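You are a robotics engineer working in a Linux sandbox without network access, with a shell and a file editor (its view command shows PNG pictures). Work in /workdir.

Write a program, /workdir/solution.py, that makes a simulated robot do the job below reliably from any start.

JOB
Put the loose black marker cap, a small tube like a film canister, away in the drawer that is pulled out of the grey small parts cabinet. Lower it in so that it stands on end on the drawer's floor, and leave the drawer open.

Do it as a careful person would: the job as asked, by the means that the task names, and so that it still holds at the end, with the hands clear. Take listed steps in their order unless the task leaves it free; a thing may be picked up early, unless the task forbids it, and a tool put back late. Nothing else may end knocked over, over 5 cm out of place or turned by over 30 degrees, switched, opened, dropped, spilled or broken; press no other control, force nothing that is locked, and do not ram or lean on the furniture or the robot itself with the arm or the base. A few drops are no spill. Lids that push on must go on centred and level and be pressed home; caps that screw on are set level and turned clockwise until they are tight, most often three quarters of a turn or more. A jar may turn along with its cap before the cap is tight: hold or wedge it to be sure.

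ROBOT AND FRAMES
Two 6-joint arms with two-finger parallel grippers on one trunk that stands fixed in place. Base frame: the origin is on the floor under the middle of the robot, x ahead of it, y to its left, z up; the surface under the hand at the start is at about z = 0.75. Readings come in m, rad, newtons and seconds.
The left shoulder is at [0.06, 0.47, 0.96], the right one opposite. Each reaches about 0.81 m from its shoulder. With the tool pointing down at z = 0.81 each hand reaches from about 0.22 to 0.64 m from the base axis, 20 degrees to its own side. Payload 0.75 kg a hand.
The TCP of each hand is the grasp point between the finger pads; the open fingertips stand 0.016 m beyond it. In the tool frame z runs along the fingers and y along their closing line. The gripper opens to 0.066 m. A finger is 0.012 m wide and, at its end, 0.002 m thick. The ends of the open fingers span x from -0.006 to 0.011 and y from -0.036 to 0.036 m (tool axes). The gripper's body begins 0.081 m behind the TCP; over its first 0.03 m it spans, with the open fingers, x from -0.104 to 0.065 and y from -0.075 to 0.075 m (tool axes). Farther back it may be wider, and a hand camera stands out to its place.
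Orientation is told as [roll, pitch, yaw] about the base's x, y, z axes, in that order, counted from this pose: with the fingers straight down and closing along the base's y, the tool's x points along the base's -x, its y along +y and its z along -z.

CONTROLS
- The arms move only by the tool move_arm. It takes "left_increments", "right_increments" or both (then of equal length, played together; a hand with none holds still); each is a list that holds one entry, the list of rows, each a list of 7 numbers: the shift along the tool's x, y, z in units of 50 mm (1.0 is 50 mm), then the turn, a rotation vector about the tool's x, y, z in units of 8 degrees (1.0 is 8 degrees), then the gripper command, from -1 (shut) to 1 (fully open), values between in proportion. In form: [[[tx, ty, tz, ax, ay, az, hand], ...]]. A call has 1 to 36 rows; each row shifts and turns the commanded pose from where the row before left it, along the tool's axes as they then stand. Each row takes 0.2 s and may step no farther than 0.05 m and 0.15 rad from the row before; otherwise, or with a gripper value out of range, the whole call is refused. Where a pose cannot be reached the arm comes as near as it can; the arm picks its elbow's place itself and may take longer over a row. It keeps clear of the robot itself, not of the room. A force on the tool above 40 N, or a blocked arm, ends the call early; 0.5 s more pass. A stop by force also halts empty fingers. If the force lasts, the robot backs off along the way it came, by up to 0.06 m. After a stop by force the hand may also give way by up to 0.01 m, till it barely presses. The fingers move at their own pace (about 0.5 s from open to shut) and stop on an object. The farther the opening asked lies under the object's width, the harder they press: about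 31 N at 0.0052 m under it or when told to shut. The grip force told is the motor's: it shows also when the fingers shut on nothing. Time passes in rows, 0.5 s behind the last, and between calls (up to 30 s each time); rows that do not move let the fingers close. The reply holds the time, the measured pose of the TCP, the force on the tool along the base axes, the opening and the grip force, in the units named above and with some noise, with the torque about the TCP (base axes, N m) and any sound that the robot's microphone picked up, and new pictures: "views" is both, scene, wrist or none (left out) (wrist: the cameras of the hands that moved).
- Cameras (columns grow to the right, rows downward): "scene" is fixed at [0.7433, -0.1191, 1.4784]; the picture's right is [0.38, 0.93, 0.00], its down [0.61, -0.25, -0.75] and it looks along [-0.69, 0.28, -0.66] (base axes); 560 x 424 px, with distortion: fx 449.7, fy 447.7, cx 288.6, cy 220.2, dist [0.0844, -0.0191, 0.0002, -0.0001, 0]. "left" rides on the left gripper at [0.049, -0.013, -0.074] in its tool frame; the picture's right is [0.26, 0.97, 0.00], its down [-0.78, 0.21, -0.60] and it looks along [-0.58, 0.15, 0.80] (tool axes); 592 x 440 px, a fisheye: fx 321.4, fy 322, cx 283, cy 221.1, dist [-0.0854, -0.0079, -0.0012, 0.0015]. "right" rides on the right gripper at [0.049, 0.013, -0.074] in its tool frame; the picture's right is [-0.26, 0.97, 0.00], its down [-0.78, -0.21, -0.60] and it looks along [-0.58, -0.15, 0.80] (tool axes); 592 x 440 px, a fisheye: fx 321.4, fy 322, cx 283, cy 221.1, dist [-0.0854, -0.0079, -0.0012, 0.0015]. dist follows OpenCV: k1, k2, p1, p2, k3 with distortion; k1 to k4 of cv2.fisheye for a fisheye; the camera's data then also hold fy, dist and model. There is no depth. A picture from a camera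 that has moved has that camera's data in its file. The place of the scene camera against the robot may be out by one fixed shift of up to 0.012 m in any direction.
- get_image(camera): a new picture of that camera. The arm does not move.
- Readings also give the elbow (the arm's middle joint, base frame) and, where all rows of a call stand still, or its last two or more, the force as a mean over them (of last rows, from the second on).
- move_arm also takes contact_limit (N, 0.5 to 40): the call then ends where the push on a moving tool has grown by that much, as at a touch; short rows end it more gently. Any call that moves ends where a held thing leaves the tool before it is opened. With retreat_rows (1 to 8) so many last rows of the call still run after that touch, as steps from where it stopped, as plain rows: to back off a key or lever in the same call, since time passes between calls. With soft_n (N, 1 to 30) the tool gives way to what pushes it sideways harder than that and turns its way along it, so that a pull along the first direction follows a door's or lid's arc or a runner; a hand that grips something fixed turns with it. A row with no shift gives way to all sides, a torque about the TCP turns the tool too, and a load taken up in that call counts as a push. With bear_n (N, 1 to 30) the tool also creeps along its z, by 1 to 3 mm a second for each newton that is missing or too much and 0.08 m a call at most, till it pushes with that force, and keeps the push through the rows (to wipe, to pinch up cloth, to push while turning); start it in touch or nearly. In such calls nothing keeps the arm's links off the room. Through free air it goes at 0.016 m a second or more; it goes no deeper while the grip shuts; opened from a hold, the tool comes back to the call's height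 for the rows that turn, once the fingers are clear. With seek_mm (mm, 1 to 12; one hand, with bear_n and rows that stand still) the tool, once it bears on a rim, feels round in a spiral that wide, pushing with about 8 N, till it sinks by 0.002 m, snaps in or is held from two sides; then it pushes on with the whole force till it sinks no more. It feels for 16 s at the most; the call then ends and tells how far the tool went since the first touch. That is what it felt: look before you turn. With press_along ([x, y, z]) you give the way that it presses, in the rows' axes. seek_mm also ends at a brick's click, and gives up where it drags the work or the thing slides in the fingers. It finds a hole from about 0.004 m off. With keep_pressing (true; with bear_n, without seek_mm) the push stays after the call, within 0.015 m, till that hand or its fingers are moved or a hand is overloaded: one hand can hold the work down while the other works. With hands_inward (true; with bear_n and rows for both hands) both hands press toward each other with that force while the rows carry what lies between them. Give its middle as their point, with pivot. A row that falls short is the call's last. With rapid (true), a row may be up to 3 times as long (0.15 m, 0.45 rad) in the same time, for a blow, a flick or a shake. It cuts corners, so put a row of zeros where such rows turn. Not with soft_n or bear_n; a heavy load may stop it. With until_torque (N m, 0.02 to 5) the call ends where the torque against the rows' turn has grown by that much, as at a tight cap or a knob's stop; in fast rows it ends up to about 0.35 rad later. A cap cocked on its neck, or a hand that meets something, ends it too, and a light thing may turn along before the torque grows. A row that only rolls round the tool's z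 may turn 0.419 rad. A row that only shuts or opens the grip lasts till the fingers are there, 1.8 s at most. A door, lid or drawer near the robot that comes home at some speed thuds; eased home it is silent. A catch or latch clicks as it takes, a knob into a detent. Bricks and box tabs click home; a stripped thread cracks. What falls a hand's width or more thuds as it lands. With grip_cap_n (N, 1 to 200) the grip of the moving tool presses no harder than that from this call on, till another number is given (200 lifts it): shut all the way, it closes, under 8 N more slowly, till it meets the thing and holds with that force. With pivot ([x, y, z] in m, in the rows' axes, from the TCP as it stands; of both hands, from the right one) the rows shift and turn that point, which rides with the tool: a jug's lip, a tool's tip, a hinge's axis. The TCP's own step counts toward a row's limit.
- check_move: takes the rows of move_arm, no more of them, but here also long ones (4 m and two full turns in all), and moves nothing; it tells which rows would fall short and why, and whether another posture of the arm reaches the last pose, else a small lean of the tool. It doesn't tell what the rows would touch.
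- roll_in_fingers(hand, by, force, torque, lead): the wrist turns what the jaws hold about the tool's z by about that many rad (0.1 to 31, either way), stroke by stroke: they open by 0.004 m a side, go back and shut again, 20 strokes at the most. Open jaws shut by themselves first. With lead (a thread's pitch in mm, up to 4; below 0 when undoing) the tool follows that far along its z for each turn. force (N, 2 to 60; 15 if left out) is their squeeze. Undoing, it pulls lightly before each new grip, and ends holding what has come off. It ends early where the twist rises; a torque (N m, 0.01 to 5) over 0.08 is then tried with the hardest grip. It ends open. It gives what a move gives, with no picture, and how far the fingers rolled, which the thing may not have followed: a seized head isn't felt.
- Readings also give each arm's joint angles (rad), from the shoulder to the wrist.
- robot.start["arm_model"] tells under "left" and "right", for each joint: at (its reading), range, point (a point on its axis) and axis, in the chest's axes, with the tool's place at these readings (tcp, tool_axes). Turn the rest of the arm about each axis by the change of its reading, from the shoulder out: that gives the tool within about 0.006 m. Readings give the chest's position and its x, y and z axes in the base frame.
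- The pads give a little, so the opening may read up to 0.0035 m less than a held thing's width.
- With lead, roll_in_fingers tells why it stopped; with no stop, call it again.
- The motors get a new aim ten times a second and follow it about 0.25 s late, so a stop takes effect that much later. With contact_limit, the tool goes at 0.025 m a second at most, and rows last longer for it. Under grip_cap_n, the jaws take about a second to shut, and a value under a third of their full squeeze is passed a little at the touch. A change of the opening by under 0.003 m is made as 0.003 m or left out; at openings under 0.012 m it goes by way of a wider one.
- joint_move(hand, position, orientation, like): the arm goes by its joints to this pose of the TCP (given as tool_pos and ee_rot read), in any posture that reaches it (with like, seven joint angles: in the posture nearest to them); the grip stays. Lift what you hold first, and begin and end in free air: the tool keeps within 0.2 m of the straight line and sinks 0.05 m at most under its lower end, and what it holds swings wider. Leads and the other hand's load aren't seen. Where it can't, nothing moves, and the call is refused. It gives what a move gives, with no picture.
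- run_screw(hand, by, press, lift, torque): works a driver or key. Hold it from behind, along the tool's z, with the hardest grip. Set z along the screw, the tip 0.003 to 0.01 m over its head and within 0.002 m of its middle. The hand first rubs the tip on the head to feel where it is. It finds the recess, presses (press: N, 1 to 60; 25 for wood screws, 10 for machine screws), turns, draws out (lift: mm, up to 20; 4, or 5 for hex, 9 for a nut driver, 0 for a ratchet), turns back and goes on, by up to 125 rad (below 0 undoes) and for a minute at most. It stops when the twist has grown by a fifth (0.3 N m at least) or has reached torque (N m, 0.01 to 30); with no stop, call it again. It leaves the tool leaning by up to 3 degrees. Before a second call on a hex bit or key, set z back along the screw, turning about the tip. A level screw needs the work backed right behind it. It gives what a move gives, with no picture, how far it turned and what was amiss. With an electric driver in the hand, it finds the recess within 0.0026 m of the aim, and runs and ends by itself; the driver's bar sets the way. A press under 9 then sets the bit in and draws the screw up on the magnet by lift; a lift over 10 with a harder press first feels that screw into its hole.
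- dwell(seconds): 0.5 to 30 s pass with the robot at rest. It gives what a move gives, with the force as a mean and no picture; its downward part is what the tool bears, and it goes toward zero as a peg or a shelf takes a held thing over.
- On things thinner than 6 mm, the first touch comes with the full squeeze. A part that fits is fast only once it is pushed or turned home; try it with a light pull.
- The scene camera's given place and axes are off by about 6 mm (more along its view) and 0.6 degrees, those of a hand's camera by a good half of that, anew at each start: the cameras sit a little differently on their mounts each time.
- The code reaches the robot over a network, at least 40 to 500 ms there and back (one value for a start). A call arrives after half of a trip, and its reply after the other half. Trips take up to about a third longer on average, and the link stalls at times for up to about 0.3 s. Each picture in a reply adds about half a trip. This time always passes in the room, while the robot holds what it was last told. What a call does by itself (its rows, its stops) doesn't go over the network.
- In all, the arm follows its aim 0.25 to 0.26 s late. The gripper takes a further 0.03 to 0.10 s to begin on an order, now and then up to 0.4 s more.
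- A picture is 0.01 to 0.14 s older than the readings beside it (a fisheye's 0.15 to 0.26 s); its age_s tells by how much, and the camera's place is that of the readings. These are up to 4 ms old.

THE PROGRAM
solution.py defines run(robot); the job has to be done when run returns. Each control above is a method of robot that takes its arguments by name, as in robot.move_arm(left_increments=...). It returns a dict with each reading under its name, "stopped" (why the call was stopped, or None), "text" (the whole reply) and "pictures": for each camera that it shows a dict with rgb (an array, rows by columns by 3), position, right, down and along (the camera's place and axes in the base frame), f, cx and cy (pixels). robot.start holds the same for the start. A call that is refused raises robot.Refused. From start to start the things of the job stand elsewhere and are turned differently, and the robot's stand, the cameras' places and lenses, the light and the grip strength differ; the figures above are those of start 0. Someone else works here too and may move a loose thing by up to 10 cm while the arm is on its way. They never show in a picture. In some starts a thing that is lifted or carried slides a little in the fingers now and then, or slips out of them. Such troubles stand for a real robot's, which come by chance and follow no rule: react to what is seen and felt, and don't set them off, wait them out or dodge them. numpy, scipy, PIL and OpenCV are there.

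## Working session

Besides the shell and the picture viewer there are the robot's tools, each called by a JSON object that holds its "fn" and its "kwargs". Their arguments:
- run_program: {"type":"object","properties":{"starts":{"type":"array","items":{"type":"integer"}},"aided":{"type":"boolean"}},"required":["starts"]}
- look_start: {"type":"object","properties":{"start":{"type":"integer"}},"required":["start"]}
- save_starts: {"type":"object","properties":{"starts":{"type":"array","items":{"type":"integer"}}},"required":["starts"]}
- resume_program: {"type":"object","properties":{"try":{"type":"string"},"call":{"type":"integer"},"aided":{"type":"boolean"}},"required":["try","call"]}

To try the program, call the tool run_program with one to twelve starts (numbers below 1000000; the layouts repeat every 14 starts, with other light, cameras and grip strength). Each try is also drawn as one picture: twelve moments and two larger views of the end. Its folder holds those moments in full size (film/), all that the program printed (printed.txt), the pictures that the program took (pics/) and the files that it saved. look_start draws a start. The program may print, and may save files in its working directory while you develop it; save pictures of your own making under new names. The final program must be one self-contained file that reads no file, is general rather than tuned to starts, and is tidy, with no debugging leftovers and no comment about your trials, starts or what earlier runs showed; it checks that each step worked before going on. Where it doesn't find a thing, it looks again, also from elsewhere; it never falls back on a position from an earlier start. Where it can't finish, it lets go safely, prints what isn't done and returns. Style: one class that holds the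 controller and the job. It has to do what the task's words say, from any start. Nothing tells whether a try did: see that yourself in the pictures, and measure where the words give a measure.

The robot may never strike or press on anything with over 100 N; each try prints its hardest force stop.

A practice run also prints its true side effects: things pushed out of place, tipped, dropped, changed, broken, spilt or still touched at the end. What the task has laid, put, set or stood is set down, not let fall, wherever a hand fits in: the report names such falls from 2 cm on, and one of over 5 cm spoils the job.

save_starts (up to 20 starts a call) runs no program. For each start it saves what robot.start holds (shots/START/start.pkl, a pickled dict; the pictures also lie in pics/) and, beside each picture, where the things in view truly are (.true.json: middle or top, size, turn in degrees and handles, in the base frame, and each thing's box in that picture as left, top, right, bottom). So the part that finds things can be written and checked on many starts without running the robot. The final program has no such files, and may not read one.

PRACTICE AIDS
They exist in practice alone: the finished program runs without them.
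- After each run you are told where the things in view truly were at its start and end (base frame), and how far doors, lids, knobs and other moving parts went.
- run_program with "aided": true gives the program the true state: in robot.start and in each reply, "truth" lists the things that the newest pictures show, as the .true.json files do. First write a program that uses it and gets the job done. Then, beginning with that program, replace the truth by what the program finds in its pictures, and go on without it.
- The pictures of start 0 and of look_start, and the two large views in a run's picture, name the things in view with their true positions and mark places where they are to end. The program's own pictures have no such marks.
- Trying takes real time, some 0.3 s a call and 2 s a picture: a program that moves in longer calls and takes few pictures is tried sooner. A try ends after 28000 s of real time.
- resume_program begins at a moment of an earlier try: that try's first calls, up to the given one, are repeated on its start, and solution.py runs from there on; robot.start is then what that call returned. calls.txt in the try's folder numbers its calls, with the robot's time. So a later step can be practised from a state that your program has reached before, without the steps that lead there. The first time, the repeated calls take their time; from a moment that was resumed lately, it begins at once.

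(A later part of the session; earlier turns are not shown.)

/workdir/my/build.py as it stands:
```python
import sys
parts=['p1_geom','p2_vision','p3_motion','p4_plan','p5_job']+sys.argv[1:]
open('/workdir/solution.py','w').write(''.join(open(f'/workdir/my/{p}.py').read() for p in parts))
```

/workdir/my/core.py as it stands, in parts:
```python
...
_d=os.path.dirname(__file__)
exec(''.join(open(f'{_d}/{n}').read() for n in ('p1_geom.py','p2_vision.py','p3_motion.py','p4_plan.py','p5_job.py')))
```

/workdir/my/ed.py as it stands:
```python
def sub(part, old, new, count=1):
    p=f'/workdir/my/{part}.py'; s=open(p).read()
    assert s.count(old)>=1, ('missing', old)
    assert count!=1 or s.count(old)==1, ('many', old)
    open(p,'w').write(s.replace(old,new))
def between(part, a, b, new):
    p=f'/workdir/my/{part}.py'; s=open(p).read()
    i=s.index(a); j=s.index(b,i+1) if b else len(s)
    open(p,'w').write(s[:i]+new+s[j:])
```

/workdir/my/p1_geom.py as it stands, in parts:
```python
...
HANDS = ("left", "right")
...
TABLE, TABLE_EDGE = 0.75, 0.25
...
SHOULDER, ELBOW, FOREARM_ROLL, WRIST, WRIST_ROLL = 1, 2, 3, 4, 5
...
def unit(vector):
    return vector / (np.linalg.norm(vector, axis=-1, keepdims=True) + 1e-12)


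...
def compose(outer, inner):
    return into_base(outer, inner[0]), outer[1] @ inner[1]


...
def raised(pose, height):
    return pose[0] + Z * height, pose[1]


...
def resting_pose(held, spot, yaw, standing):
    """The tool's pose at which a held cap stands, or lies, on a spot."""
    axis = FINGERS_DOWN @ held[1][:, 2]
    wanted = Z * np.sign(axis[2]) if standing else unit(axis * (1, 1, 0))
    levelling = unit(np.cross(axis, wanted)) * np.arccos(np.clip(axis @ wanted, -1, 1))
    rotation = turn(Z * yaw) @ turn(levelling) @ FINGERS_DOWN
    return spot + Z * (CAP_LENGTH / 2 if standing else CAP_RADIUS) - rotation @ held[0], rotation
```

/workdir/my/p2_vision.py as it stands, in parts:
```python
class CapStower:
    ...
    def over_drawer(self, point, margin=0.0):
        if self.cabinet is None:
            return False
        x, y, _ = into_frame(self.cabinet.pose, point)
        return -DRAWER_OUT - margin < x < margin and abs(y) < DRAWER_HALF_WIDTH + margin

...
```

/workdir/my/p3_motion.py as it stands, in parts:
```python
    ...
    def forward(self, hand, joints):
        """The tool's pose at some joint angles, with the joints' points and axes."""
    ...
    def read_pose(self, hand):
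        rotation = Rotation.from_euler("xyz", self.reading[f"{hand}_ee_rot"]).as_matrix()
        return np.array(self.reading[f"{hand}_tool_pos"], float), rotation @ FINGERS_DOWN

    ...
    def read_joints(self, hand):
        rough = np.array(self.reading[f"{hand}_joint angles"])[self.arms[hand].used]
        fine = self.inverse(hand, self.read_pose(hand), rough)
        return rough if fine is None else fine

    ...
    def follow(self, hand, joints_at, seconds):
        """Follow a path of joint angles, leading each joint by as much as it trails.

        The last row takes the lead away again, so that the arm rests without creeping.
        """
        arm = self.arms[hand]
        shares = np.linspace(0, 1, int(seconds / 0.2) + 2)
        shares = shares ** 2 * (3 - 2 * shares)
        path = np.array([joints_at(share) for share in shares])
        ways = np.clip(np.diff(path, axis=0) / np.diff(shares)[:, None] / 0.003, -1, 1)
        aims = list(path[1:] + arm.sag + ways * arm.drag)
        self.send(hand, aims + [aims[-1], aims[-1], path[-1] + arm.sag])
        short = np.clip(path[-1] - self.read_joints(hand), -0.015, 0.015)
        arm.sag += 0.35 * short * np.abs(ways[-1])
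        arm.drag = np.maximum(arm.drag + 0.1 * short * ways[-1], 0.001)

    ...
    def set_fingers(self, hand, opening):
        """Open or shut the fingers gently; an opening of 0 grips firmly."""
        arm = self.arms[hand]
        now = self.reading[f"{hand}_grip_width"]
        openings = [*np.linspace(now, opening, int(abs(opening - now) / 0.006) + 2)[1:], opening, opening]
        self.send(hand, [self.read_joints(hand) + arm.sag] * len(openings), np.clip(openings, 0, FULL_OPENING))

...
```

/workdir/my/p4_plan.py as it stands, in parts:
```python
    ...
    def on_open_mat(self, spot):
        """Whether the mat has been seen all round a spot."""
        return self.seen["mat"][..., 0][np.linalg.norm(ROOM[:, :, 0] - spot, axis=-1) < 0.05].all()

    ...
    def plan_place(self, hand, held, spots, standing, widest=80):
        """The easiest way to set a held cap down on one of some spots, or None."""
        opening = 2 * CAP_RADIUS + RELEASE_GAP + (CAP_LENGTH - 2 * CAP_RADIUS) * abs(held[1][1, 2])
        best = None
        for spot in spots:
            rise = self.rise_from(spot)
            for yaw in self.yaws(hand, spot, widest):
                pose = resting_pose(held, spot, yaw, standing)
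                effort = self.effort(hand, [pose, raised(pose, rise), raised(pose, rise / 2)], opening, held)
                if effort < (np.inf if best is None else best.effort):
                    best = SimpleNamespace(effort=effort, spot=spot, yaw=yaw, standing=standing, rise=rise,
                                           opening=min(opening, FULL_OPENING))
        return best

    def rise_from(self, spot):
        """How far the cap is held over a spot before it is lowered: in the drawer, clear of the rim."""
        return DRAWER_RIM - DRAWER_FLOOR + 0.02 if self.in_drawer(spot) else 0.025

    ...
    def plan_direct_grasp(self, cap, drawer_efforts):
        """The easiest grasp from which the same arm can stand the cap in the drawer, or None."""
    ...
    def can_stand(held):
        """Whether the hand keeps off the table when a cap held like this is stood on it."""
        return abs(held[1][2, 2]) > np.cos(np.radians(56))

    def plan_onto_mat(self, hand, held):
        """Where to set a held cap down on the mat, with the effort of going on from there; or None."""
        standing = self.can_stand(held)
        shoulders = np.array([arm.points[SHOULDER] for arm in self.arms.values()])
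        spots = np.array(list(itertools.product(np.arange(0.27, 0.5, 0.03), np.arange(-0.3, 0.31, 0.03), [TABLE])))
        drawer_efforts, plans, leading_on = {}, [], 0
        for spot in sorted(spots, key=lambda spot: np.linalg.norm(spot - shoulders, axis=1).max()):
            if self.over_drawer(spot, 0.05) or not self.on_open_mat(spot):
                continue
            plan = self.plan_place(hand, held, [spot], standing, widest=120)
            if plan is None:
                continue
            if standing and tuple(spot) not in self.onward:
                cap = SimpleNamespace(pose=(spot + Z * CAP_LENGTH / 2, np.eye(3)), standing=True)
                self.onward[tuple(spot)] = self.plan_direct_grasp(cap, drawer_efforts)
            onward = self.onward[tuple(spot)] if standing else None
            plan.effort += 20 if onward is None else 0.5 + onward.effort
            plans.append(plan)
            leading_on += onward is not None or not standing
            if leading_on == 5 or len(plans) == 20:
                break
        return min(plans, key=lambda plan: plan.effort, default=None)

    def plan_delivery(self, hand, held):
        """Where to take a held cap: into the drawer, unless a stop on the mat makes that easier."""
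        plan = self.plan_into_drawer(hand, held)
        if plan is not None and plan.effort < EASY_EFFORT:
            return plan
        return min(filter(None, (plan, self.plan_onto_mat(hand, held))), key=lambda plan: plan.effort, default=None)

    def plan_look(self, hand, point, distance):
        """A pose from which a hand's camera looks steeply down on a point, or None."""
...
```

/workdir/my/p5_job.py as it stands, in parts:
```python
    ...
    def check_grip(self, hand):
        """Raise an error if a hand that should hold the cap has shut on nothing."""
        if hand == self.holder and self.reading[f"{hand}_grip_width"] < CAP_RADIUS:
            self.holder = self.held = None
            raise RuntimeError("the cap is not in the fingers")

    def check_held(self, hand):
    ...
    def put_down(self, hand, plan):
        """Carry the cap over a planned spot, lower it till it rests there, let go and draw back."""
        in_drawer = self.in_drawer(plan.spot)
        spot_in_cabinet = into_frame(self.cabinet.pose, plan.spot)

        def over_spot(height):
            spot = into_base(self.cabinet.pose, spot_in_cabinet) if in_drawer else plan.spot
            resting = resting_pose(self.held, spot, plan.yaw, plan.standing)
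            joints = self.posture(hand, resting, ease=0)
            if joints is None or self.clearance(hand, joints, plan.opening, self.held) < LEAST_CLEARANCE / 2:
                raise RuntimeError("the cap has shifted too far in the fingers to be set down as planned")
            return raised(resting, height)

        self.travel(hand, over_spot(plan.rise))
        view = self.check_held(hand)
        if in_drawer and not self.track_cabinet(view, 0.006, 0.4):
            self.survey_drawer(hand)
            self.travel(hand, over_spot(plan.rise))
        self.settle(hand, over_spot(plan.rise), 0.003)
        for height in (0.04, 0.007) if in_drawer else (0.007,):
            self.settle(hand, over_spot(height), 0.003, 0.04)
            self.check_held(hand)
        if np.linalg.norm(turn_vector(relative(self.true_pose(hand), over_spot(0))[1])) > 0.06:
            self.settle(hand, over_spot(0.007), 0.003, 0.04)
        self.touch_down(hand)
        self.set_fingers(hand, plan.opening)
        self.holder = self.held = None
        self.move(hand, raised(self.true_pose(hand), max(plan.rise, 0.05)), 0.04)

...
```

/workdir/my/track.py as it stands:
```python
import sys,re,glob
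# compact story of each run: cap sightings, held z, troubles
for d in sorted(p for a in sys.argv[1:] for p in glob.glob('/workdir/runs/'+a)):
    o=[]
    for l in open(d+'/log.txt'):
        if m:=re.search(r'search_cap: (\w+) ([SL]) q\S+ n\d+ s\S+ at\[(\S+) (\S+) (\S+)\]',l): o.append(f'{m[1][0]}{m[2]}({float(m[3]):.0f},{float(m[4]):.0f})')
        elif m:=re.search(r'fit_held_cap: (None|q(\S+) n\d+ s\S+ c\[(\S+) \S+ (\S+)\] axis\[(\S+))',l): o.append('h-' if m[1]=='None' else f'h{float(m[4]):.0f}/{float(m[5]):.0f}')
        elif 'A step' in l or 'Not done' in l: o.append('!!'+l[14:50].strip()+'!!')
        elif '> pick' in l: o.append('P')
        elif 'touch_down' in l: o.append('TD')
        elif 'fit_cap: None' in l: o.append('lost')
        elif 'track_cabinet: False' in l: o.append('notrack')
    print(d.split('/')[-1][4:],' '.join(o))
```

```bash
cd /workdir; python3 my/track.py '011*' | cut -c1-700; sed -n '/TOPPLE/,$p' runs/011_start0/log.txt | sed -E 's/ dz.* others/ others/' | cut -c1-200 | head -70
```

```text
start0 sS(364,-60) rS(393,-59) lS(371,-56) P !!the cap is not in the fingers!! sL(396,-38) lL(404,-35) rL(442,-39) rL(408,-28) P h10/-55 h10/-55 h12/-56 TD rL(328,-7) rL(329,-6) P h10/-54 h10/-55 h13/-56 TD rL(324,-7) rL(326,-6) P h9/-55 h9/-54 h12/-56 TD rL(328,-9) rL(329,-7) P h10/-54 h10/-54 h12/-56 TD rL(325,-9) rL(327,-7) P h9/-55 h8/-54 h9/-55 TD rL(333,-6) rL(334,-4) P h8/-54 h9/-55 h8/-54 TD rL(331,-10) rL(333,-7) P h8/-54 h8/-54 h8/-54 TD rL(331,-9) rL(333,-7) P h13/-56 h10/-54 h13/-56 TD rL(271,-42) sL(261,-45) rL(273,-39) rL(272,-42) P h13/-57 h13/-57 h13/-57 TD rL(276,-38) rL(278,-36) P h12/-57 h12/-57 h13/-57 TD rL(273,-34) !!cap does not stand in the drawer.!!
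start1 sS(468,-64) rS(469,-55) P !!the cap is not in the fingers!! sL(463,-71) rL(465,-58) rL(465,-58) P h7/-42 h7/-42 h7/-42 TD rS(269,-28) lS(270,-36) P h12/-5 h12/-4 h12/-4 h12/-4 TD lS(435,173)
start5 sS(378,-222) lL(371,-248) rS(366,-235) rS(371,-234) P !!the cap is not in the fingers!! sL(384,-220) rL(377,-233) rL(379,-231) P h12/-57 h13/-57 h13/-57 TD !!the right arm was stopped: stopped!! h- h- TD rL(269,-185) rL(271,-185) P h12/-43 h13/-43 h13/-43 TD rS(267,-155) rS(268,-155) P h11/-11 h11/-11 notrack h11/-11 h11/-11 TD rS(349,-10)
start7 sS(425,-114) rS(393,-130) rS(419,-120) P h11/-0 !!the right arm was stopped: stopped!! h-2/31 !!the cap has shifted too far in the!! h0/36 h4/34 TD rS(276,-34) lS(267,-23) P h10/-4 h14/-5 h13/-4 h14/-5 TD lS(401,124)
! TOPPLE left [367.9 -55.6 803.2] 179
52   look: #12 left w0.0 TRUE [0.402, -0.037, 0.759] tilt 90 (0.1s)
A step failed: the cap is not in the fingers
52 > back_off
55   set_fingers: left 0.038 -> 0.0384 0.0N at[367.3 -56.0 797.2] TRUE [0.402, -0.037, 0.759] tilt 90 (0.0s)
57     move left at[366.4 -55.0 826.0] err[-0.9 1.0 -4.0] q[1.1 0.9 0.9 -0.0 1.1 0.0] F[-3.3, 7.4, -4.1] w0.0384
57 > find_cap
57   look: #13 scene TRUE [0.402, -0.037, 0.759] tilt 90 (0.0s)
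57   look: #14 left w0.0384 TRUE [0.402, -0.037, 0.759] tilt 90 (0.1s)
57   look: #15 right w0.0661 TRUE [0.402, -0.037, 0.759] tilt 90 (0.1s)
57   search_cap: scene L q0.93 n67 s0.5 at[395.7 -38.0 759.0] rot[-27.0 87.0 27.0] others L0.91 L0.89 (2.7s)
57   search_cap: left L q1.00 n72 s2.0 at[403.5 -35.4 759.0] rot[-26.9 87.1 26.9] others  (0.1s)
57   search_cap: right L q1.00 n68 s1.1 at[442.1 -38.8 759.0] rot[-25.9 87.3 25.9] others L0.97 (0.3s)
57   plan_grasp: right e0.19 direct False toolz[21.4 14.6 -96.6] x[-79.8 -54.4 -25.9] (0.1s)
57 > inspect_cap right
65     move left at[320.4 22.9 1083.8] err[-0.6 0.2 3.8] q[1.1 0.4 0.9 -0.0 1.6 0.0] F[-9.0, 14.8, -12.7] w0.0384
69     move left at[297.7 401.0 1116.5] err[-2.3 1.6 6.5] q[0.3 -0.4 1.8 -0.0 1.7 0.3] F[1.4, -1.0, 1.9] w0.0384
71   set_fingers: left 0.066 -> 0.0661 0.0N at[297.7 401.6 1117.4] TRUE [0.402, -0.037, 0.759] tilt 90 (0.0s)
76     move right at[352.3 -98.5 1078.4] err[-1.0 0.5 -1.6] q[0.9 0.4 0.9 0.0 1.8 0.0] F[-4.7, -6.3, -4.6] w0.0661
78     move right at[391.9 -51.1 895.4] err[1.4 0.8 -3.6] q[0.9 0.7 1.0 0.0 1.4 -0.0] F[-3.6, -4.7, -2.2] w0.0661
78   look: #16 right w0.0661 TRUE [0.402, -0.037, 0.759] tilt 90 (0.1s)
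78   search_cap: right L q1.00 n72 s1.2 at[407.6 -27.7 759.0] rot[-25.3 87.4 25.3] others L0.97 (0.3s)
78   plan_grasp: right e0.20 direct False toolz[21.9 13.8 -96.6] x[-81.6 -51.7 -25.9] (0.1s)
78 > pick
82     move right at[387.0 -42.0 849.8] err[-1.0 -1.9 -7.5] q[1.0 0.6 1.4 -0.1 0.9 0.4] F[2.0, 2.3, -3.1] w0.0661
82   look: #17 right w0.0661 TRUE [0.402, -0.037, 0.759] tilt 90 (0.1s)
82   fit_cap: q1.00 n70 s2.4 at[400.1 -27.3 759.0] rot[-25.7 87.3 25.7] dz-1.7 tw[0.0 1.1 -0.0] miss[-1.8 5.6 79.0] (0.0s)
84     move right at[388.7 -33.2 821.3] err[-0.6 1.1 2.6] q[1.0 0.7 1.4 -0.1 0.8 0.5] F[0.3, -0.1, -0.7] w0.0661
84   look: #18 right w0.0661 TRUE [0.402, -0.037, 0.759] tilt 90 (0.1s)
84   fit_cap: q1.00 n70 s1.7 at[398.3 -27.5 759.0] rot[-25.7 87.3 25.7] dz-1.3 tw[0.0 2.1 -0.0] miss[1.5 -0.3 52.6] (0.0s)
86     move right at[392.1 -29.7 796.8] err[-0.8 1.3 2.3] q[1.0 0.7 1.4 -0.2 0.7 0.5] F[-1.5, -2.5, 0.8] w0.0661
86   look: #19 right w0.0661 TRUE [0.402, -0.037, 0.759] tilt 90 (0.1s)
86   fit_cap: q1.00 n68 s1.6 at[397.3 -27.9 759.0] rot[-26.1 87.2 26.1] dz-0.9 tw[0.1 3.3 -0.0] miss[1.0 -1.4 27.4] (0.0s)
89     move right at[398.8 -26.3 771.4] err[1.5 1.6 1.0] q[1.0 0.8 1.4 -0.2 0.7 0.5] F[-1.1, -2.0, -0.5] w0.0661
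90     move right at[397.4 -29.1 769.6] err[0.1 -1.2 -0.8] q[1.0 0.8 1.4 -0.2 0.7 0.5] F[-7.0, -9.9, -0.1] w0.0661
90   look: #20 right w0.0661 TRUE [0.402, -0.037, 0.759] tilt 90 (0.1s)
90   fit_cap: q1.00 n66 s0.3 at[397.7 -27.3 759.0] rot[-26.1 87.2 26.1] dz-1.0 tw[0.0 3.3 -0.0] miss[-1.5 1.3 -0.5] (0.0s)
92     move right at[399.5 -24.9 773.1] err[1.7 2.4 2.7] q[1.0 0.8 1.4 -0.2 0.7 0.5] F[-0.6, 1.0, 0.0] w0.0661
94     move right at[397.1 -28.2 769.9] err[-0.7 -0.9 -0.5] q[1.0 0.8 1.4 -0.2 0.7 0.5] F[-6.7, -11.3, 0.3] w0.0661
94   look: #21 right w0.0661 TRUE [0.402, -0.037, 0.759] tilt 90 (0.1s)
94   fit_cap: q1.00 n66 s0.4 at[397.7 -27.4 759.0] rot[-26.2 87.2 26.2] dz-0.8 tw[-0.0 3.5 -0.0] miss[-1.2 0.3 -0.0] (0.0s)
97   set_fingers: right 0.000 -> 0.0167 29.5N at[397.7 -28.3 770.5] TRUE [0.403, -0.038, 0.76] tilt 90 (0.0s)
100     move right at[396.8 -28.9 789.0] err[-0.9 -0.6 -6.5] q[1.0 0.7 1.4 -0.2 0.7 0.5] F[6.7, 9.4, -3.5] w0.0167
100   look: #22 right w0.0167 TRUE [0.402, -0.038, 0.778] tilt 90 (0.1s)
100   fit_held_cap: q0.84 n52 s1.7 c[2.2 -0.2 9.7] axis[-55.1 -0.2 15.8] world[397.2 -29.0 779.0] [48.0 31.3 -1.9] (0.3s)
100   plan_onto_mat: e20.29 [ 0.33 -0.    0.75] yaw 60 standing False (0.4s)
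100 > put_down right
103     move right at[328.5 -0.6 792.5] err[-1.0 -0.2 -1.5] q[1.1 0.7 1.5 -0.0 0.6 0.0] F[0.4, 1.8, -2.2] w0.0167
103   look: #23 right w0.0167 TRUE [0.335, -0.01, 0.782] tilt 89 (0.1s)
103   fit_held_cap: q0.82 n51 s0.2 c[2.3 -0.2 9.6] axis[-55.0 -0.3 16.0] world[328.9 -0.3 782.6] [28.5 49.7 -0.3] (0.3s)
105     move right at[329.3 -0.4 793.2] err[-0.3 -0.1 -0.7] q[1.1 0.7 1.5 -0.0 0.6 0.0] F[1.0, 2.1, -2.6] w0.0167
107     move right at[330.6 -0.2 779.0] err[1.0 0.1 3.1] q[1.1 0.7 1.5 -0.1 0.6 0.1] F[2.7, 3.7, -1.8] w0.0167
109     move right at[329.2 0.1 776.8] err[-0.4 0.4 0.9] q[1.1 0.7 1.5 -0.0 0.6 0.0] F[4.7, 10.3, -1.8] w0.0167
109   look: #24 right w0.0167 TRUE [0.335, -0.009, 0.766] tilt 88 (0.1s)
109   fit_held_cap: q0.76 n48 s2.7 c[1.2 -0.8 12.5] axis[-56.2 0.7 11.1] world[331.1 1.7 764.4] [27.6 50.0 5.0] (0.3s)
111     move right at[328.3 -1.5 779.3] err[-0.4 -0.8 0.7] q[1.1 0.7 1.5 -0.0 0.7 0.0] F[-4.8, -8.1, -1.3] w0.0167
116   touch_down: dz[-2.9 -5.3 -9.0 -9.2 -9.2] xy[-1.2 -1.8] cap z 757.5 F[-0.5, -1.4, 8.4] TRUE [0.332, -0.013, 0.76] tilt 94
118   set_fingers: right 0.038 -> 0.0376 0.0N at[326.8 -3.3 769.4] TRUE [0.331, -0.013, 0.759] tilt 90 (0.0s)
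121     move right at[326.8 -3.4 816.8] err[-0.0 -0.1 -2.6] q[1.1 0.7 1.4 -0.0 0.8 0.0] F[0.9, 2.8, -3.5] w0.0376
121   put_down: e20.29 [ 0.33 -0.    0.75] yaw 60 standing False (0.8s)
121 > inspect_cap right
123     move right at[320.3 -18.8 913.7] err[0.8 -0.6 0.7] q[1.1 0.6 1.2 -0.0 1.3 0.0] F[-3.5, -7.0, -3.5] w0.0376
125   set_fingers: right 0.066 -> 0.0657 0.0N at[320.8 -18.5 913.4] TRUE [0.331, -0.013, 0.759] tilt 90 (0.0s)
125   look: #25 right w0.0657 TRUE [0.331, -0.013, 0.759] tilt 90 (0.1s)
125   search_cap: right L q1.00 n72 s1.7 at[327.6 -7.0 759.0] rot[-46.1 81.2 46.1] others L0.96 (0.4s)
125   plan_grasp: right e0.24 direct False toolz[13.3 22.2 -96.6] x[-49.6 -82.9 -25.9] (0.3s)
125 > inspect_cap right
128     move right at[317.2 -24.9 897.6] err[0.1 0.2 -1.4] q[1.1 0.6 1.3 -0.0 1.2 0.0] F[-1.3, -2.0, -2.1] w0.0657
128   look: #26 right w0.0657 TRUE [0.331, -0.013, 0.759] tilt 90 (0.1s)
128   search_cap: right L q1.00 n72 s1.3 at[328.6 -5.6 759.0] rot[-45.9 81.2 45.9] others L0.97 (0.4s)
```

```bash
cd /workdir; sed -n '/TOPPLE/,$p' runs/011_start5/log.txt | sed -E 's/ dz.* others/ others/' | grep -v 'look:' | cut -c1-190 | head -75
```

```text
! TOPPLE right [372.4 -235.2 806.7] 96
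A step failed: the cap is not in the fingers
46 > back_off
49   set_fingers: right 0.038 -> 0.0379 0.1N at[373.5 -235.6 801.8] TRUE [0.376, -0.231, 0.759] tilt 90 (0.0s)
51     move right at[372.5 -236.7 828.8] err[-0.7 -0.9 -1.2] q[0.6 0.3 2.0 0.0 0.7 -0.0] F[2.0, 1.2, -4.1] w0.0379
51 > find_cap
51   search_cap: scene L q1.00 n64 s1.0 at[384.2 -219.5 759.0] rot[-26.4 87.2 26.4] others L0.97 L0.96 (1.2s)
51   search_cap: left none (0.4s)
51   search_cap: right L q1.00 n70 s2.2 at[377.0 -232.9 759.0] rot[-24.9 87.5 24.9] others L0.54 L0.51 (0.3s)
51   plan_grasp: right e0.03 direct False toolz[0.0 0.0 -100.0] x[-85.0 -52.7 0.0] (0.2s)
51 > inspect_cap right
57     move right at[360.3 -246.4 899.2] err[0.1 -0.9 0.2] q[0.6 0.2 1.9 0.0 1.1 -0.0] F[1.6, 0.8, -1.2] w0.0379
59   set_fingers: right 0.066 -> 0.0659 0.1N at[360.3 -246.4 899.2] TRUE [0.376, -0.231, 0.759] tilt 90 (0.0s)
59   search_cap: right L q1.00 n72 s1.3 at[378.9 -231.0 759.0] rot[-25.0 87.5 25.0] others L0.97 (0.2s)
59   plan_grasp: right e0.03 direct False toolz[0.0 -0.0 -100.0] x[-84.8 -52.9 0.0] (0.2s)
59 > pick
62     move right at[381.5 -228.8 860.9] err[0.0 0.6 0.9] q[0.6 0.3 1.8 0.0 1.0 0.1] F[-6.2, -5.0, -1.4] w0.0659
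62   fit_cap: q1.00 n72 s1.3 at[379.3 -230.3 759.0] rot[-24.9 87.5 24.9] dz0.9 tw[0.5 -2.7 -0.0] miss[2.2 -0.4 90.1] (0.0s)
64     move right at[381.2 -229.2 819.2] err[-0.6 -0.5 -0.8] q[0.6 0.4 1.8 0.0 0.9 0.1] F[-6.9, -4.5, -2.3] w0.0659
64   fit_cap: q1.00 n72 s1.9 at[378.5 -231.2 759.0] rot[-24.8 87.5 24.8] dz-0.2 tw[0.5 -3.0 -0.0] miss[0.3 -0.2 48.1] (0.0s)
66     move right at[381.1 -229.4 795.1] err[0.0 0.2 0.1] q[0.6 0.5 1.8 0.0 0.9 0.1] F[0.1, -0.2, -0.8] w0.0659
66   fit_cap: q1.00 n72 s2.1 at[377.3 -232.0 759.0] rot[-24.8 87.5 24.8] dz-0.1 tw[0.5 -2.4 -0.0] miss[1.2 -0.1 25.2] (0.0s)
68     move right at[380.1 -230.3 770.4] err[0.3 0.1 0.4] q[0.6 0.5 1.9 0.0 0.8 0.1] F[2.7, 0.6, -0.8] w0.0659
68   fit_cap: q0.99 n69 s2.3 at[376.6 -232.7 759.0] rot[-25.1 87.4 25.1] dz0.2 tw[0.5 -0.5 -0.0] miss[0.8 -0.2 0.8] (0.0s)
72   set_fingers: right 0.000 -> 0.0167 33.4N at[380.3 -230.2 770.9] TRUE [0.376, -0.232, 0.759] tilt 90 (0.0s)
74     move right at[381.0 -229.9 794.6] err[0.7 0.3 -1.3] q[0.6 0.5 1.9 0.0 0.9 0.1] F[5.2, 4.5, -2.4] w0.0167
74   fit_held_cap: q0.88 n61 s1.6 c[3.8 -0.3 12.5] axis[-57.1 0.5 -4.4] world[377.6 -232.4 782.2] [48.4 30.5 2.8] (0.0s)
74   plan_onto_mat: e20.21 [ 0.27 -0.18  0.75] yaw -6 standing False (0.8s)
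74 > put_down right
78     move right at[275.0 -180.0 796.2] err[0.2 0.2 -0.0] q[0.9 0.4 2.0 0.1 0.8 0.9] F[-0.9, -1.2, -4.2] w0.0167
78   fit_held_cap: q0.83 n57 s1.9 c[3.5 -0.5 13.3] axis[-57.0 1.0 -5.8] world[270.5 -180.0 783.2] [57.1 -4.8 1.6] (0.3s)
80     move right at[275.6 -179.2 798.3] err[0.7 0.8 1.4] q[0.9 0.4 2.0 0.1 0.8 0.9] F[-3.0, -4.3, -2.4] w0.0167
82     move right at[274.5 -180.1 779.2] err[-0.4 -0.1 0.3] q[0.9 0.4 2.0 0.1 0.8 0.9] F[-3.1, -1.1, -2.3] w0.0167
82   fit_held_cap: q0.88 n61 s1.0 c[3.6 -0.4 12.9] axis[-57.1 0.8 -5.3] world[269.5 -180.1 766.7] [57.1 -4.9 -0.6] (0.0s)
88   touch_down: dz[-2.1 -5.1 -6.9 -7.3 -8.6 -8.9 -8.9] xy[-2.6 -2.7] cap z 757.8 F[-4.7, -6.0, 18.9] TRUE [0.266, -0.181, 0.759] tilt 90
A step failed: the right arm was stopped: stopped in row 1 (right hand): the force on the tool passed its limit at 40 N (the readings are from after the stop); the commanded pose is now the 
89 > back_off
91     move right at[273.3 -181.7 834.8] err[2.0 2.3 4.8] q[0.9 0.3 2.0 0.1 0.9 0.9] F[0.9, 1.7, -2.9] w0.0378
91   plan_onto_mat: e20.21 [ 0.27 -0.18  0.75] yaw -6 standing False (0.8s)
91 > put_down right
94     move right at[276.6 -178.7 801.3] err[1.8 1.3 4.7] q[0.9 0.4 2.0 0.1 0.8 0.9] F[1.2, 2.4, -0.9] w0.0378
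94   fit_held_cap: None (0.2s)
96     move right at[275.8 -179.5 799.1] err[1.0 0.5 2.5] q[0.9 0.4 2.0 0.1 0.8 0.9] F[-3.7, -3.7, -2.7] w0.0378
98     move right at[275.3 -179.4 779.4] err[0.5 0.6 0.8] q[0.9 0.4 2.0 0.1 0.8 0.9] F[-2.1, -2.4, -2.6] w0.0378
98   fit_held_cap: None (0.2s)
104   touch_down: dz[-1.9 -4.3 -6.9 -9.7 -11.3 -11.4 -11.4] xy[-3.4 -4.4] cap z 755.5 F[-8.3, -11.1, 15.2] TRUE [0.266, -0.183, 0.759] tilt 90
105   set_fingers: right 0.038 -> 0.0378 0.0N at[272.0 -183.7 768.1] TRUE [0.266, -0.183, 0.759] tilt 90 (0.0s)
108     move right at[273.1 -183.2 819.5] err[1.1 0.5 1.4] q[0.9 0.3 2.0 0.1 0.9 0.9] F[2.0, 3.2, -0.8] w0.0378
108   put_down: e20.21 [ 0.27 -0.18  0.75] yaw -6 standing False (0.7s)
108 > inspect_cap right
112     move right at[258.6 -197.8 914.1] err[0.9 -0.8 1.1] q[0.9 0.1 2.0 0.0 1.1 -0.0] F[3.7, 4.4, 1.0] w0.0378
114   set_fingers: right 0.066 -> 0.0658 0.0N at[258.8 -197.6 914.1] TRUE [0.266, -0.183, 0.759] tilt 90 (0.0s)
114   search_cap: right L q0.99 n71 s1.4 at[268.8 -184.7 759.0] rot[4.0 89.9 -4.0] others L0.95 (0.4s)
114   plan_grasp: right e1.59 direct False toolz[-66.7 5.9 -74.3] x[-74.0 6.5 66.9] (0.3s)
114 > inspect_cap right
116     move right at[256.7 -201.9 899.3] err[0.3 -0.2 0.3] q[0.9 0.1 2.1 0.0 1.0 -0.0] F[4.6, 5.8, 1.3] w0.0658
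116   search_cap: right L q1.00 n72 s1.4 at[271.0 -184.8 759.0] rot[3.9 89.9 -3.9] others L0.96 (0.4s)
116   plan_grasp: right e1.59 direct False toolz[-66.7 5.7 -74.3] x[-74.0 6.4 66.9] (0.3s)
116 > pick
122     move right at[340.2 -190.7 830.5] err[-0.3 0.1 -1.5] q[0.6 0.7 1.4 0.5 1.6 0.5] F[-4.3, -2.6, -1.1] w0.0658
122   fit_cap: q1.00 n70 s1.0 at[266.5 -184.0 759.0] rot[3.6 90.0 -3.6] dz1.5 tw[0.8 -2.1 -0.0] miss[1.7 0.3 92.8] (0.0s)
124     move right at[308.5 -187.8 799.5] err[-0.9 -0.3 -2.9] q[0.6 0.7 1.5 0.5 1.5 0.5] F[7.2, 5.6, -4.0] w0.0658
126     move right at[308.9 -187.9 800.0] err[-0.5 -0.4 -2.4] q[0.6 0.7 1.6 0.5 1.5 0.5] F[-1.6, -0.5, -2.9] w0.0658
126   fit_cap: q1.00 n72 s1.7 at[267.1 -183.0 759.0] rot[4.0 89.9 -4.0] dz-0.5 tw[0.6 -1.9 -0.0] miss[1.8 1.6 46.1] (0.0s)
128     move right at[294.1 -184.7 784.4] err[0.7 0.7 0.7] q[0.6 0.7 1.6 0.5 1.4 0.5] F[-1.3, -1.0, 0.0] w0.0658
128   fit_cap: q0.89 n64 s2.1 at[267.3 -182.6 759.0] rot[4.0 89.9 -4.0] dz-2.2 tw[0.5 -1.4 -0.0] miss[0.9 -0.3 24.6] (0.0s)
130     move right at[277.1 -182.9 765.9] err[0.3 0.5 0.7] q[0.7 0.8 1.7 0.5 1.4 0.5] F[-4.6, -3.8, -0.4] w0.0658
130   fit_cap: q1.00 n72 s2.2 at[266.7 -182.5 759.0] rot[3.9 89.9 -3.9] dz-2.3 tw[0.5 -0.6 -0.0] miss[-0.0 -0.6 1.1] (0.0s)
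134   set_fingers: right 0.000 -> 0.0168 32.9N at[277.3 -182.7 766.0] TRUE [0.265, -0.182, 0.76] tilt 91 (0.0s)
136     move right at[277.7 -182.7 790.3] err[0.4 0.0 -0.7] q[0.7 0.7 1.7 0.5 1.4 0.5] F[3.2, 3.0, -2.5] w0.0168
136   fit_held_cap: q1.00 n65 s1.4 c[3.8 -0.1 11.9] axis[-42.9 -0.7 -37.9] world[266.9 -181.7 784.1] [57.0 -6.0 -1.1] (0.0s)
136   plan_onto_mat: e4.94 [ 0.27 -0.15  0.75] yaw 157 standing True (5.4s)
136 > put_down right
144     move right at[277.8 -184.0 979.9] err[0.1 -1.3 -0.1] q[0.7 0.4 1.5 0.5 1.8 0.7] F[0.9, 1.1, -2.0] w0.0168
153     move right at[275.9 -154.1 980.4] err[0.1 -1.4 0.4] q[0.6 0.3 1.6 0.7 1.7 -2.2] F[-4.4, -2.5, -2.6] w0.0168
```

```bash
cd /workdir; sed -n '/TOPPLE/,$p' runs/011_start7/log.txt | sed -E 's/ dz.* others/ others/' | cut -c1-190 | head -24; grep -n -B3 -A3 -i 'stop' runs/011_start7/calls.txt | cut -c1-200 | head -30; head -3 runs/011_start7/calls.txt | cut -c1-200
```

```text
! TOPPLE right [423.7 -118.0 800.9] 93
46   look: #12 right w0.0168 TRUE [0.424, -0.103, 0.807] tilt 21 (0.1s)
46   fit_held_cap: q0.89 n41 s1.0 c[1.8 -0.4 10.9] axis[-0.3 -0.1 -57.3] world[419.4 -121.5 797.2] [18.5 16.0 51.8] (0.0s)
46   plan_onto_mat: e1.21 [ 0.27 -0.03  0.75] yaw 105 standing True (7.6s)
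46 > put_down right
55     move right at[421.1 -120.9 793.7] err[51.1 48.4 -186.3] q[0.8 1.3 0.4 0.0 2.0 -0.0] F[-0.2, -1.0, -6.5] w0.0168
56     move right at[422.8 -119.7 795.0] err[153.6 -91.3 -185.0] q[0.8 1.3 0.4 0.0 2.0 -0.0] F[13.7, 13.7, -4.2] w0.0168
A step failed: the right arm was stopped: stopped in row 6 (right hand): the force on the tool passed its limit at 40 N (the readings are from after the stop); the commanded pose is now the 
57 > back_off
60     move right at[409.9 -193.5 840.8] err[3.8 7.3 10.8] q[0.6 0.9 1.0 0.1 1.8 0.3] F[15.8, 11.4, -1.4] w0.0165
60   plan_onto_mat: e1.21 [ 0.27 -0.03  0.75] yaw 105 standing True (0.7s)
60 > put_down right
63     move right at[396.2 -199.7 988.2] err[-1.9 3.1 8.2] q[0.6 0.7 0.9 0.1 2.1 0.3] F[1.0, 0.8, -1.9] w0.0165
67     move right at[264.5 -26.7 981.4] err[-4.7 1.7 1.4] q[1.1 0.5 1.1 -0.0 1.6 -0.7] F[7.5, 18.1, 4.7] w0.0165
70     move right at[271.0 -27.8 815.5] err[1.8 0.6 6.6] q[1.1 0.7 1.4 -0.0 1.1 -0.7] F[-2.9, -8.5, -1.8] w0.0165
70   look: #13 right w0.0165 TRUE [0.264, -0.025, 0.819] tilt 37 (0.1s)
70   fit_held_cap: q0.84 n27 s3.0 c[9.3 -0.7 -1.6] axis[30.8 1.2 -48.3] world[274.0 -36.6 817.1] [5.9 -30.6 48.1] (0.2s)
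A step failed: the cap has shifted too far in the fingers to be set down as planned
70 > back_off
72     move right at[271.4 -27.8 828.8] err[0.4 -0.0 -1.2] q[1.1 0.7 1.4 -0.0 1.2 -0.7] F[3.9, 8.8, -1.7] w0.0165
72   plan_onto_mat: e2.11 [ 0.27 -0.03  0.75] yaw -35 standing True (3.6s)
72 > put_down right
77     move right at[269.7 -27.2 979.4] err[-1.7 0.6 -0.6] q[1.1 0.5 1.1 -0.0 1.6 -0.7] F[7.6, 15.4, 4.7] w0.0168
84     move right at[273.7 -31.6 982.4] err[-2.5 1.8 2.4] q[0.9 0.5 1.2 0.5 1.5 1.4] F[11.6, 13.0, 4.5] w0.0168
1 0.1 s get_image
2 0.2 s get_image
3 0.7 s get_image
```

View /workdir/runs/011_start5/film.png

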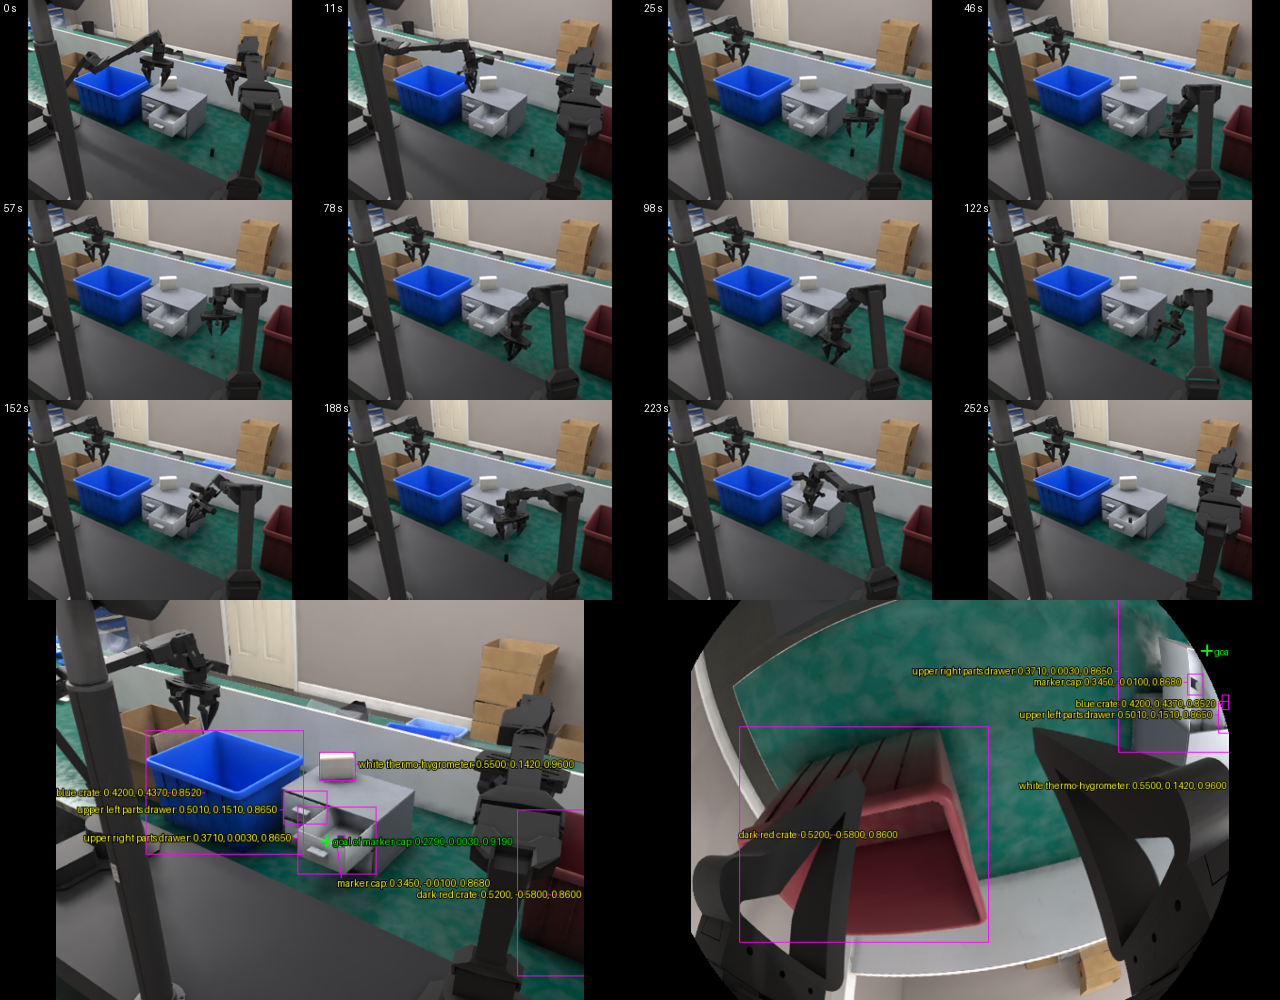

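```bash
cd /workdir; python3 - <<'E'
import sys; sys.path.insert(0,'/workdir/my')
from ed import *
sub('p3_motion','''        short = np.clip(path[-1] - self.read_joints(hand), -0.015, 0.015)
''','''        if np.linalg.norm(self.read_pose(hand)[0] - self.forward(hand, path[-1])[0][0]) > 0.03:
            arm.command = None
            raise RuntimeError(f"the {hand} arm did not get to its goal")
        short = np.clip(path[-1] - self.read_joints(hand), -0.015, 0.015)
''')
sub('p3_motion','''        openings = [*np.linspace(now, opening, int(abs(opening - now) / 0.006) + 2)[1:], opening, opening]
''','''        steps = np.linspace(now, opening, int(abs(opening - now) / 0.006) + 2)[1:]
        openings = [arm.opening, arm.opening, *steps, opening, opening]
''')
sub('p5_job','''        self.set_fingers(hand, plan.opening)
        self.holder = self.held = None
''','''        self.holder = self.held = None
        self.set_fingers(hand, plan.opening)
''')
sub('p4_plan','''        """The easiest way to set a held cap down on one of some spots, or None."""
''','''        """The easiest way to set a held cap down on one of some spots, or None.

        A cap that is laid down should point at the shoulder, for it can be stood up from there.
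        """
''')
sub('p4_plan','''            rise = self.rise_from(spot)
            for yaw''','''            rise = self.rise_from(spot)
            across = unit(np.cross(Z, spot - self.arms[hand].points[SHOULDER]))
            for yaw''')
sub('p4_plan','''raised(pose, rise / 2)], opening, held)
                if effort''','''raised(pose, rise / 2)], opening, held)
                effort += 5 * abs(across @ pose[1] @ held[1][:, 2])
                if effort''')
between('p4_plan','    def plan_onto_mat','    def plan_delivery','''    def plan_onto_mat(self, hand, held):
        """Where to stand a held cap on the mat, or else to lay it, with the effort of going on from there; or None."""
        shoulders = np.array([arm.points[SHOULDER] for arm in self.arms.values()])
        spots = np.array(list(itertools.product(np.arange(0.27, 0.5, 0.03), np.arange(-0.3, 0.31, 0.03), [TABLE])))
        spots = [spot for spot in spots if self.on_open_mat(spot) and not self.over_drawer(spot, 0.05)]
        spots.sort(key=lambda spot: np.linalg.norm(spot - shoulders, axis=1).max())
        for standing in (True, False) if self.can_stand(held) else (False,):
            drawer_efforts, plans, leading_on = {}, [], 0
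            for plan in filter(None, (self.plan_place(hand, held, [spot], standing, widest=120) for spot in spots)):
                pose = compose(resting_pose(held, plan.spot, plan.yaw, standing), held)
                onward = self.plan_onward(SimpleNamespace(pose=pose, standing=standing), drawer_efforts)
                plan.effort += 20 if onward is None else 0.5 + onward.effort
                plans.append(plan)
                leading_on += onward is not None
                if leading_on == 5 or len(plans) == 20:
                    break
            if plans:
                return min(plans, key=lambda plan: plan.effort)
        return None

    def plan_onward(self, cap, drawer_efforts):
        """The easiest grasp that gets a standing cap into the drawer or a lying one upright, or None."""
        if not cap.standing:
            grasps = [grasp for hand in HANDS for grasp in self.grasps(hand, cap) if self.can_stand(grasp.held)]
            return min(grasps, key=lambda grasp: grasp.effort, default=None)
        key = tuple(cap.pose[0].round(3))
        if key not in self.onward:
            self.onward[key] = self.plan_direct_grasp(cap, drawer_efforts)
        return self.onward[key]

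''')
E
cat my/t_plan.py my/core.py; python3 my/build.py dev scn
```

```text
import sys,time; sys.path.insert(0,'my')
from core import *; from cam import load,truth
np.set_printoptions(precision=3,suppress=True,linewidth=200)
def setup(s):
    st=load(s); S=CapStower(SimpleNamespace(start=st)); T={}
    for c in('scene','left','right'): T.update(truth(s,c))
    ce=T['upper right parts drawer']['centre']; org=np.array([ce[0]+.039,ce[1],.75]); cap=np.array(T['marker cap']['centre'])
    [S.map_room(S.make_view(c,st['pictures'][c])) for c in('scene','left','right')]
    S.cabinet=SimpleNamespace(pose=(org,np.eye(3)),side=1)
    return S,cap
def desc(R): return f'lean{np.degrees(np.arccos(-R[2,2])):.0f} yaw{np.degrees(np.arctan2(-R[0,1],R[1,1])):.0f}'
if __name__=='__main__':
  for s in eval(sys.argv[1]):
    S,c=setup(s); cap=SimpleNamespace(pose=(c,np.eye(3)),standing=True); t=time.time(); o=f'{s:2} '
    for _ in range(3):
        g=S.plan_grasp(cap)
        if g is None: o+='NONE'; break
        o+=f'{g.hand} e{g.effort:.1f} {desc(compose(cap.pose,g.grip)[1])} '; S.held=g.held
        p=S.plan_delivery(g.hand,g.held)
        if p is None: o+='NOPLACE'; break
        P=resting_pose(g.held,p.spot,p.yaw,True); q=S.posture(g.hand,P)
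        o+=f'-> {p.spot} {desc(P[1])} clr{S.clearance(g.hand,q,p.opening,g.held)*1e3:.0f} | '
        if p.spot[2]>.8: break
        cap=SimpleNamespace(pose=(p.spot+Z*.023,np.eye(3)),standing=True)
    print(o,f'{time.time()-t:.1f}s')
import os
_d=os.path.dirname(__file__)
exec(''.join(open(f'{_d}/{n}').read() for n in ('p1_geom.py','p2_vision.py','p3_motion.py','p4_plan.py','p5_job.py')))
```

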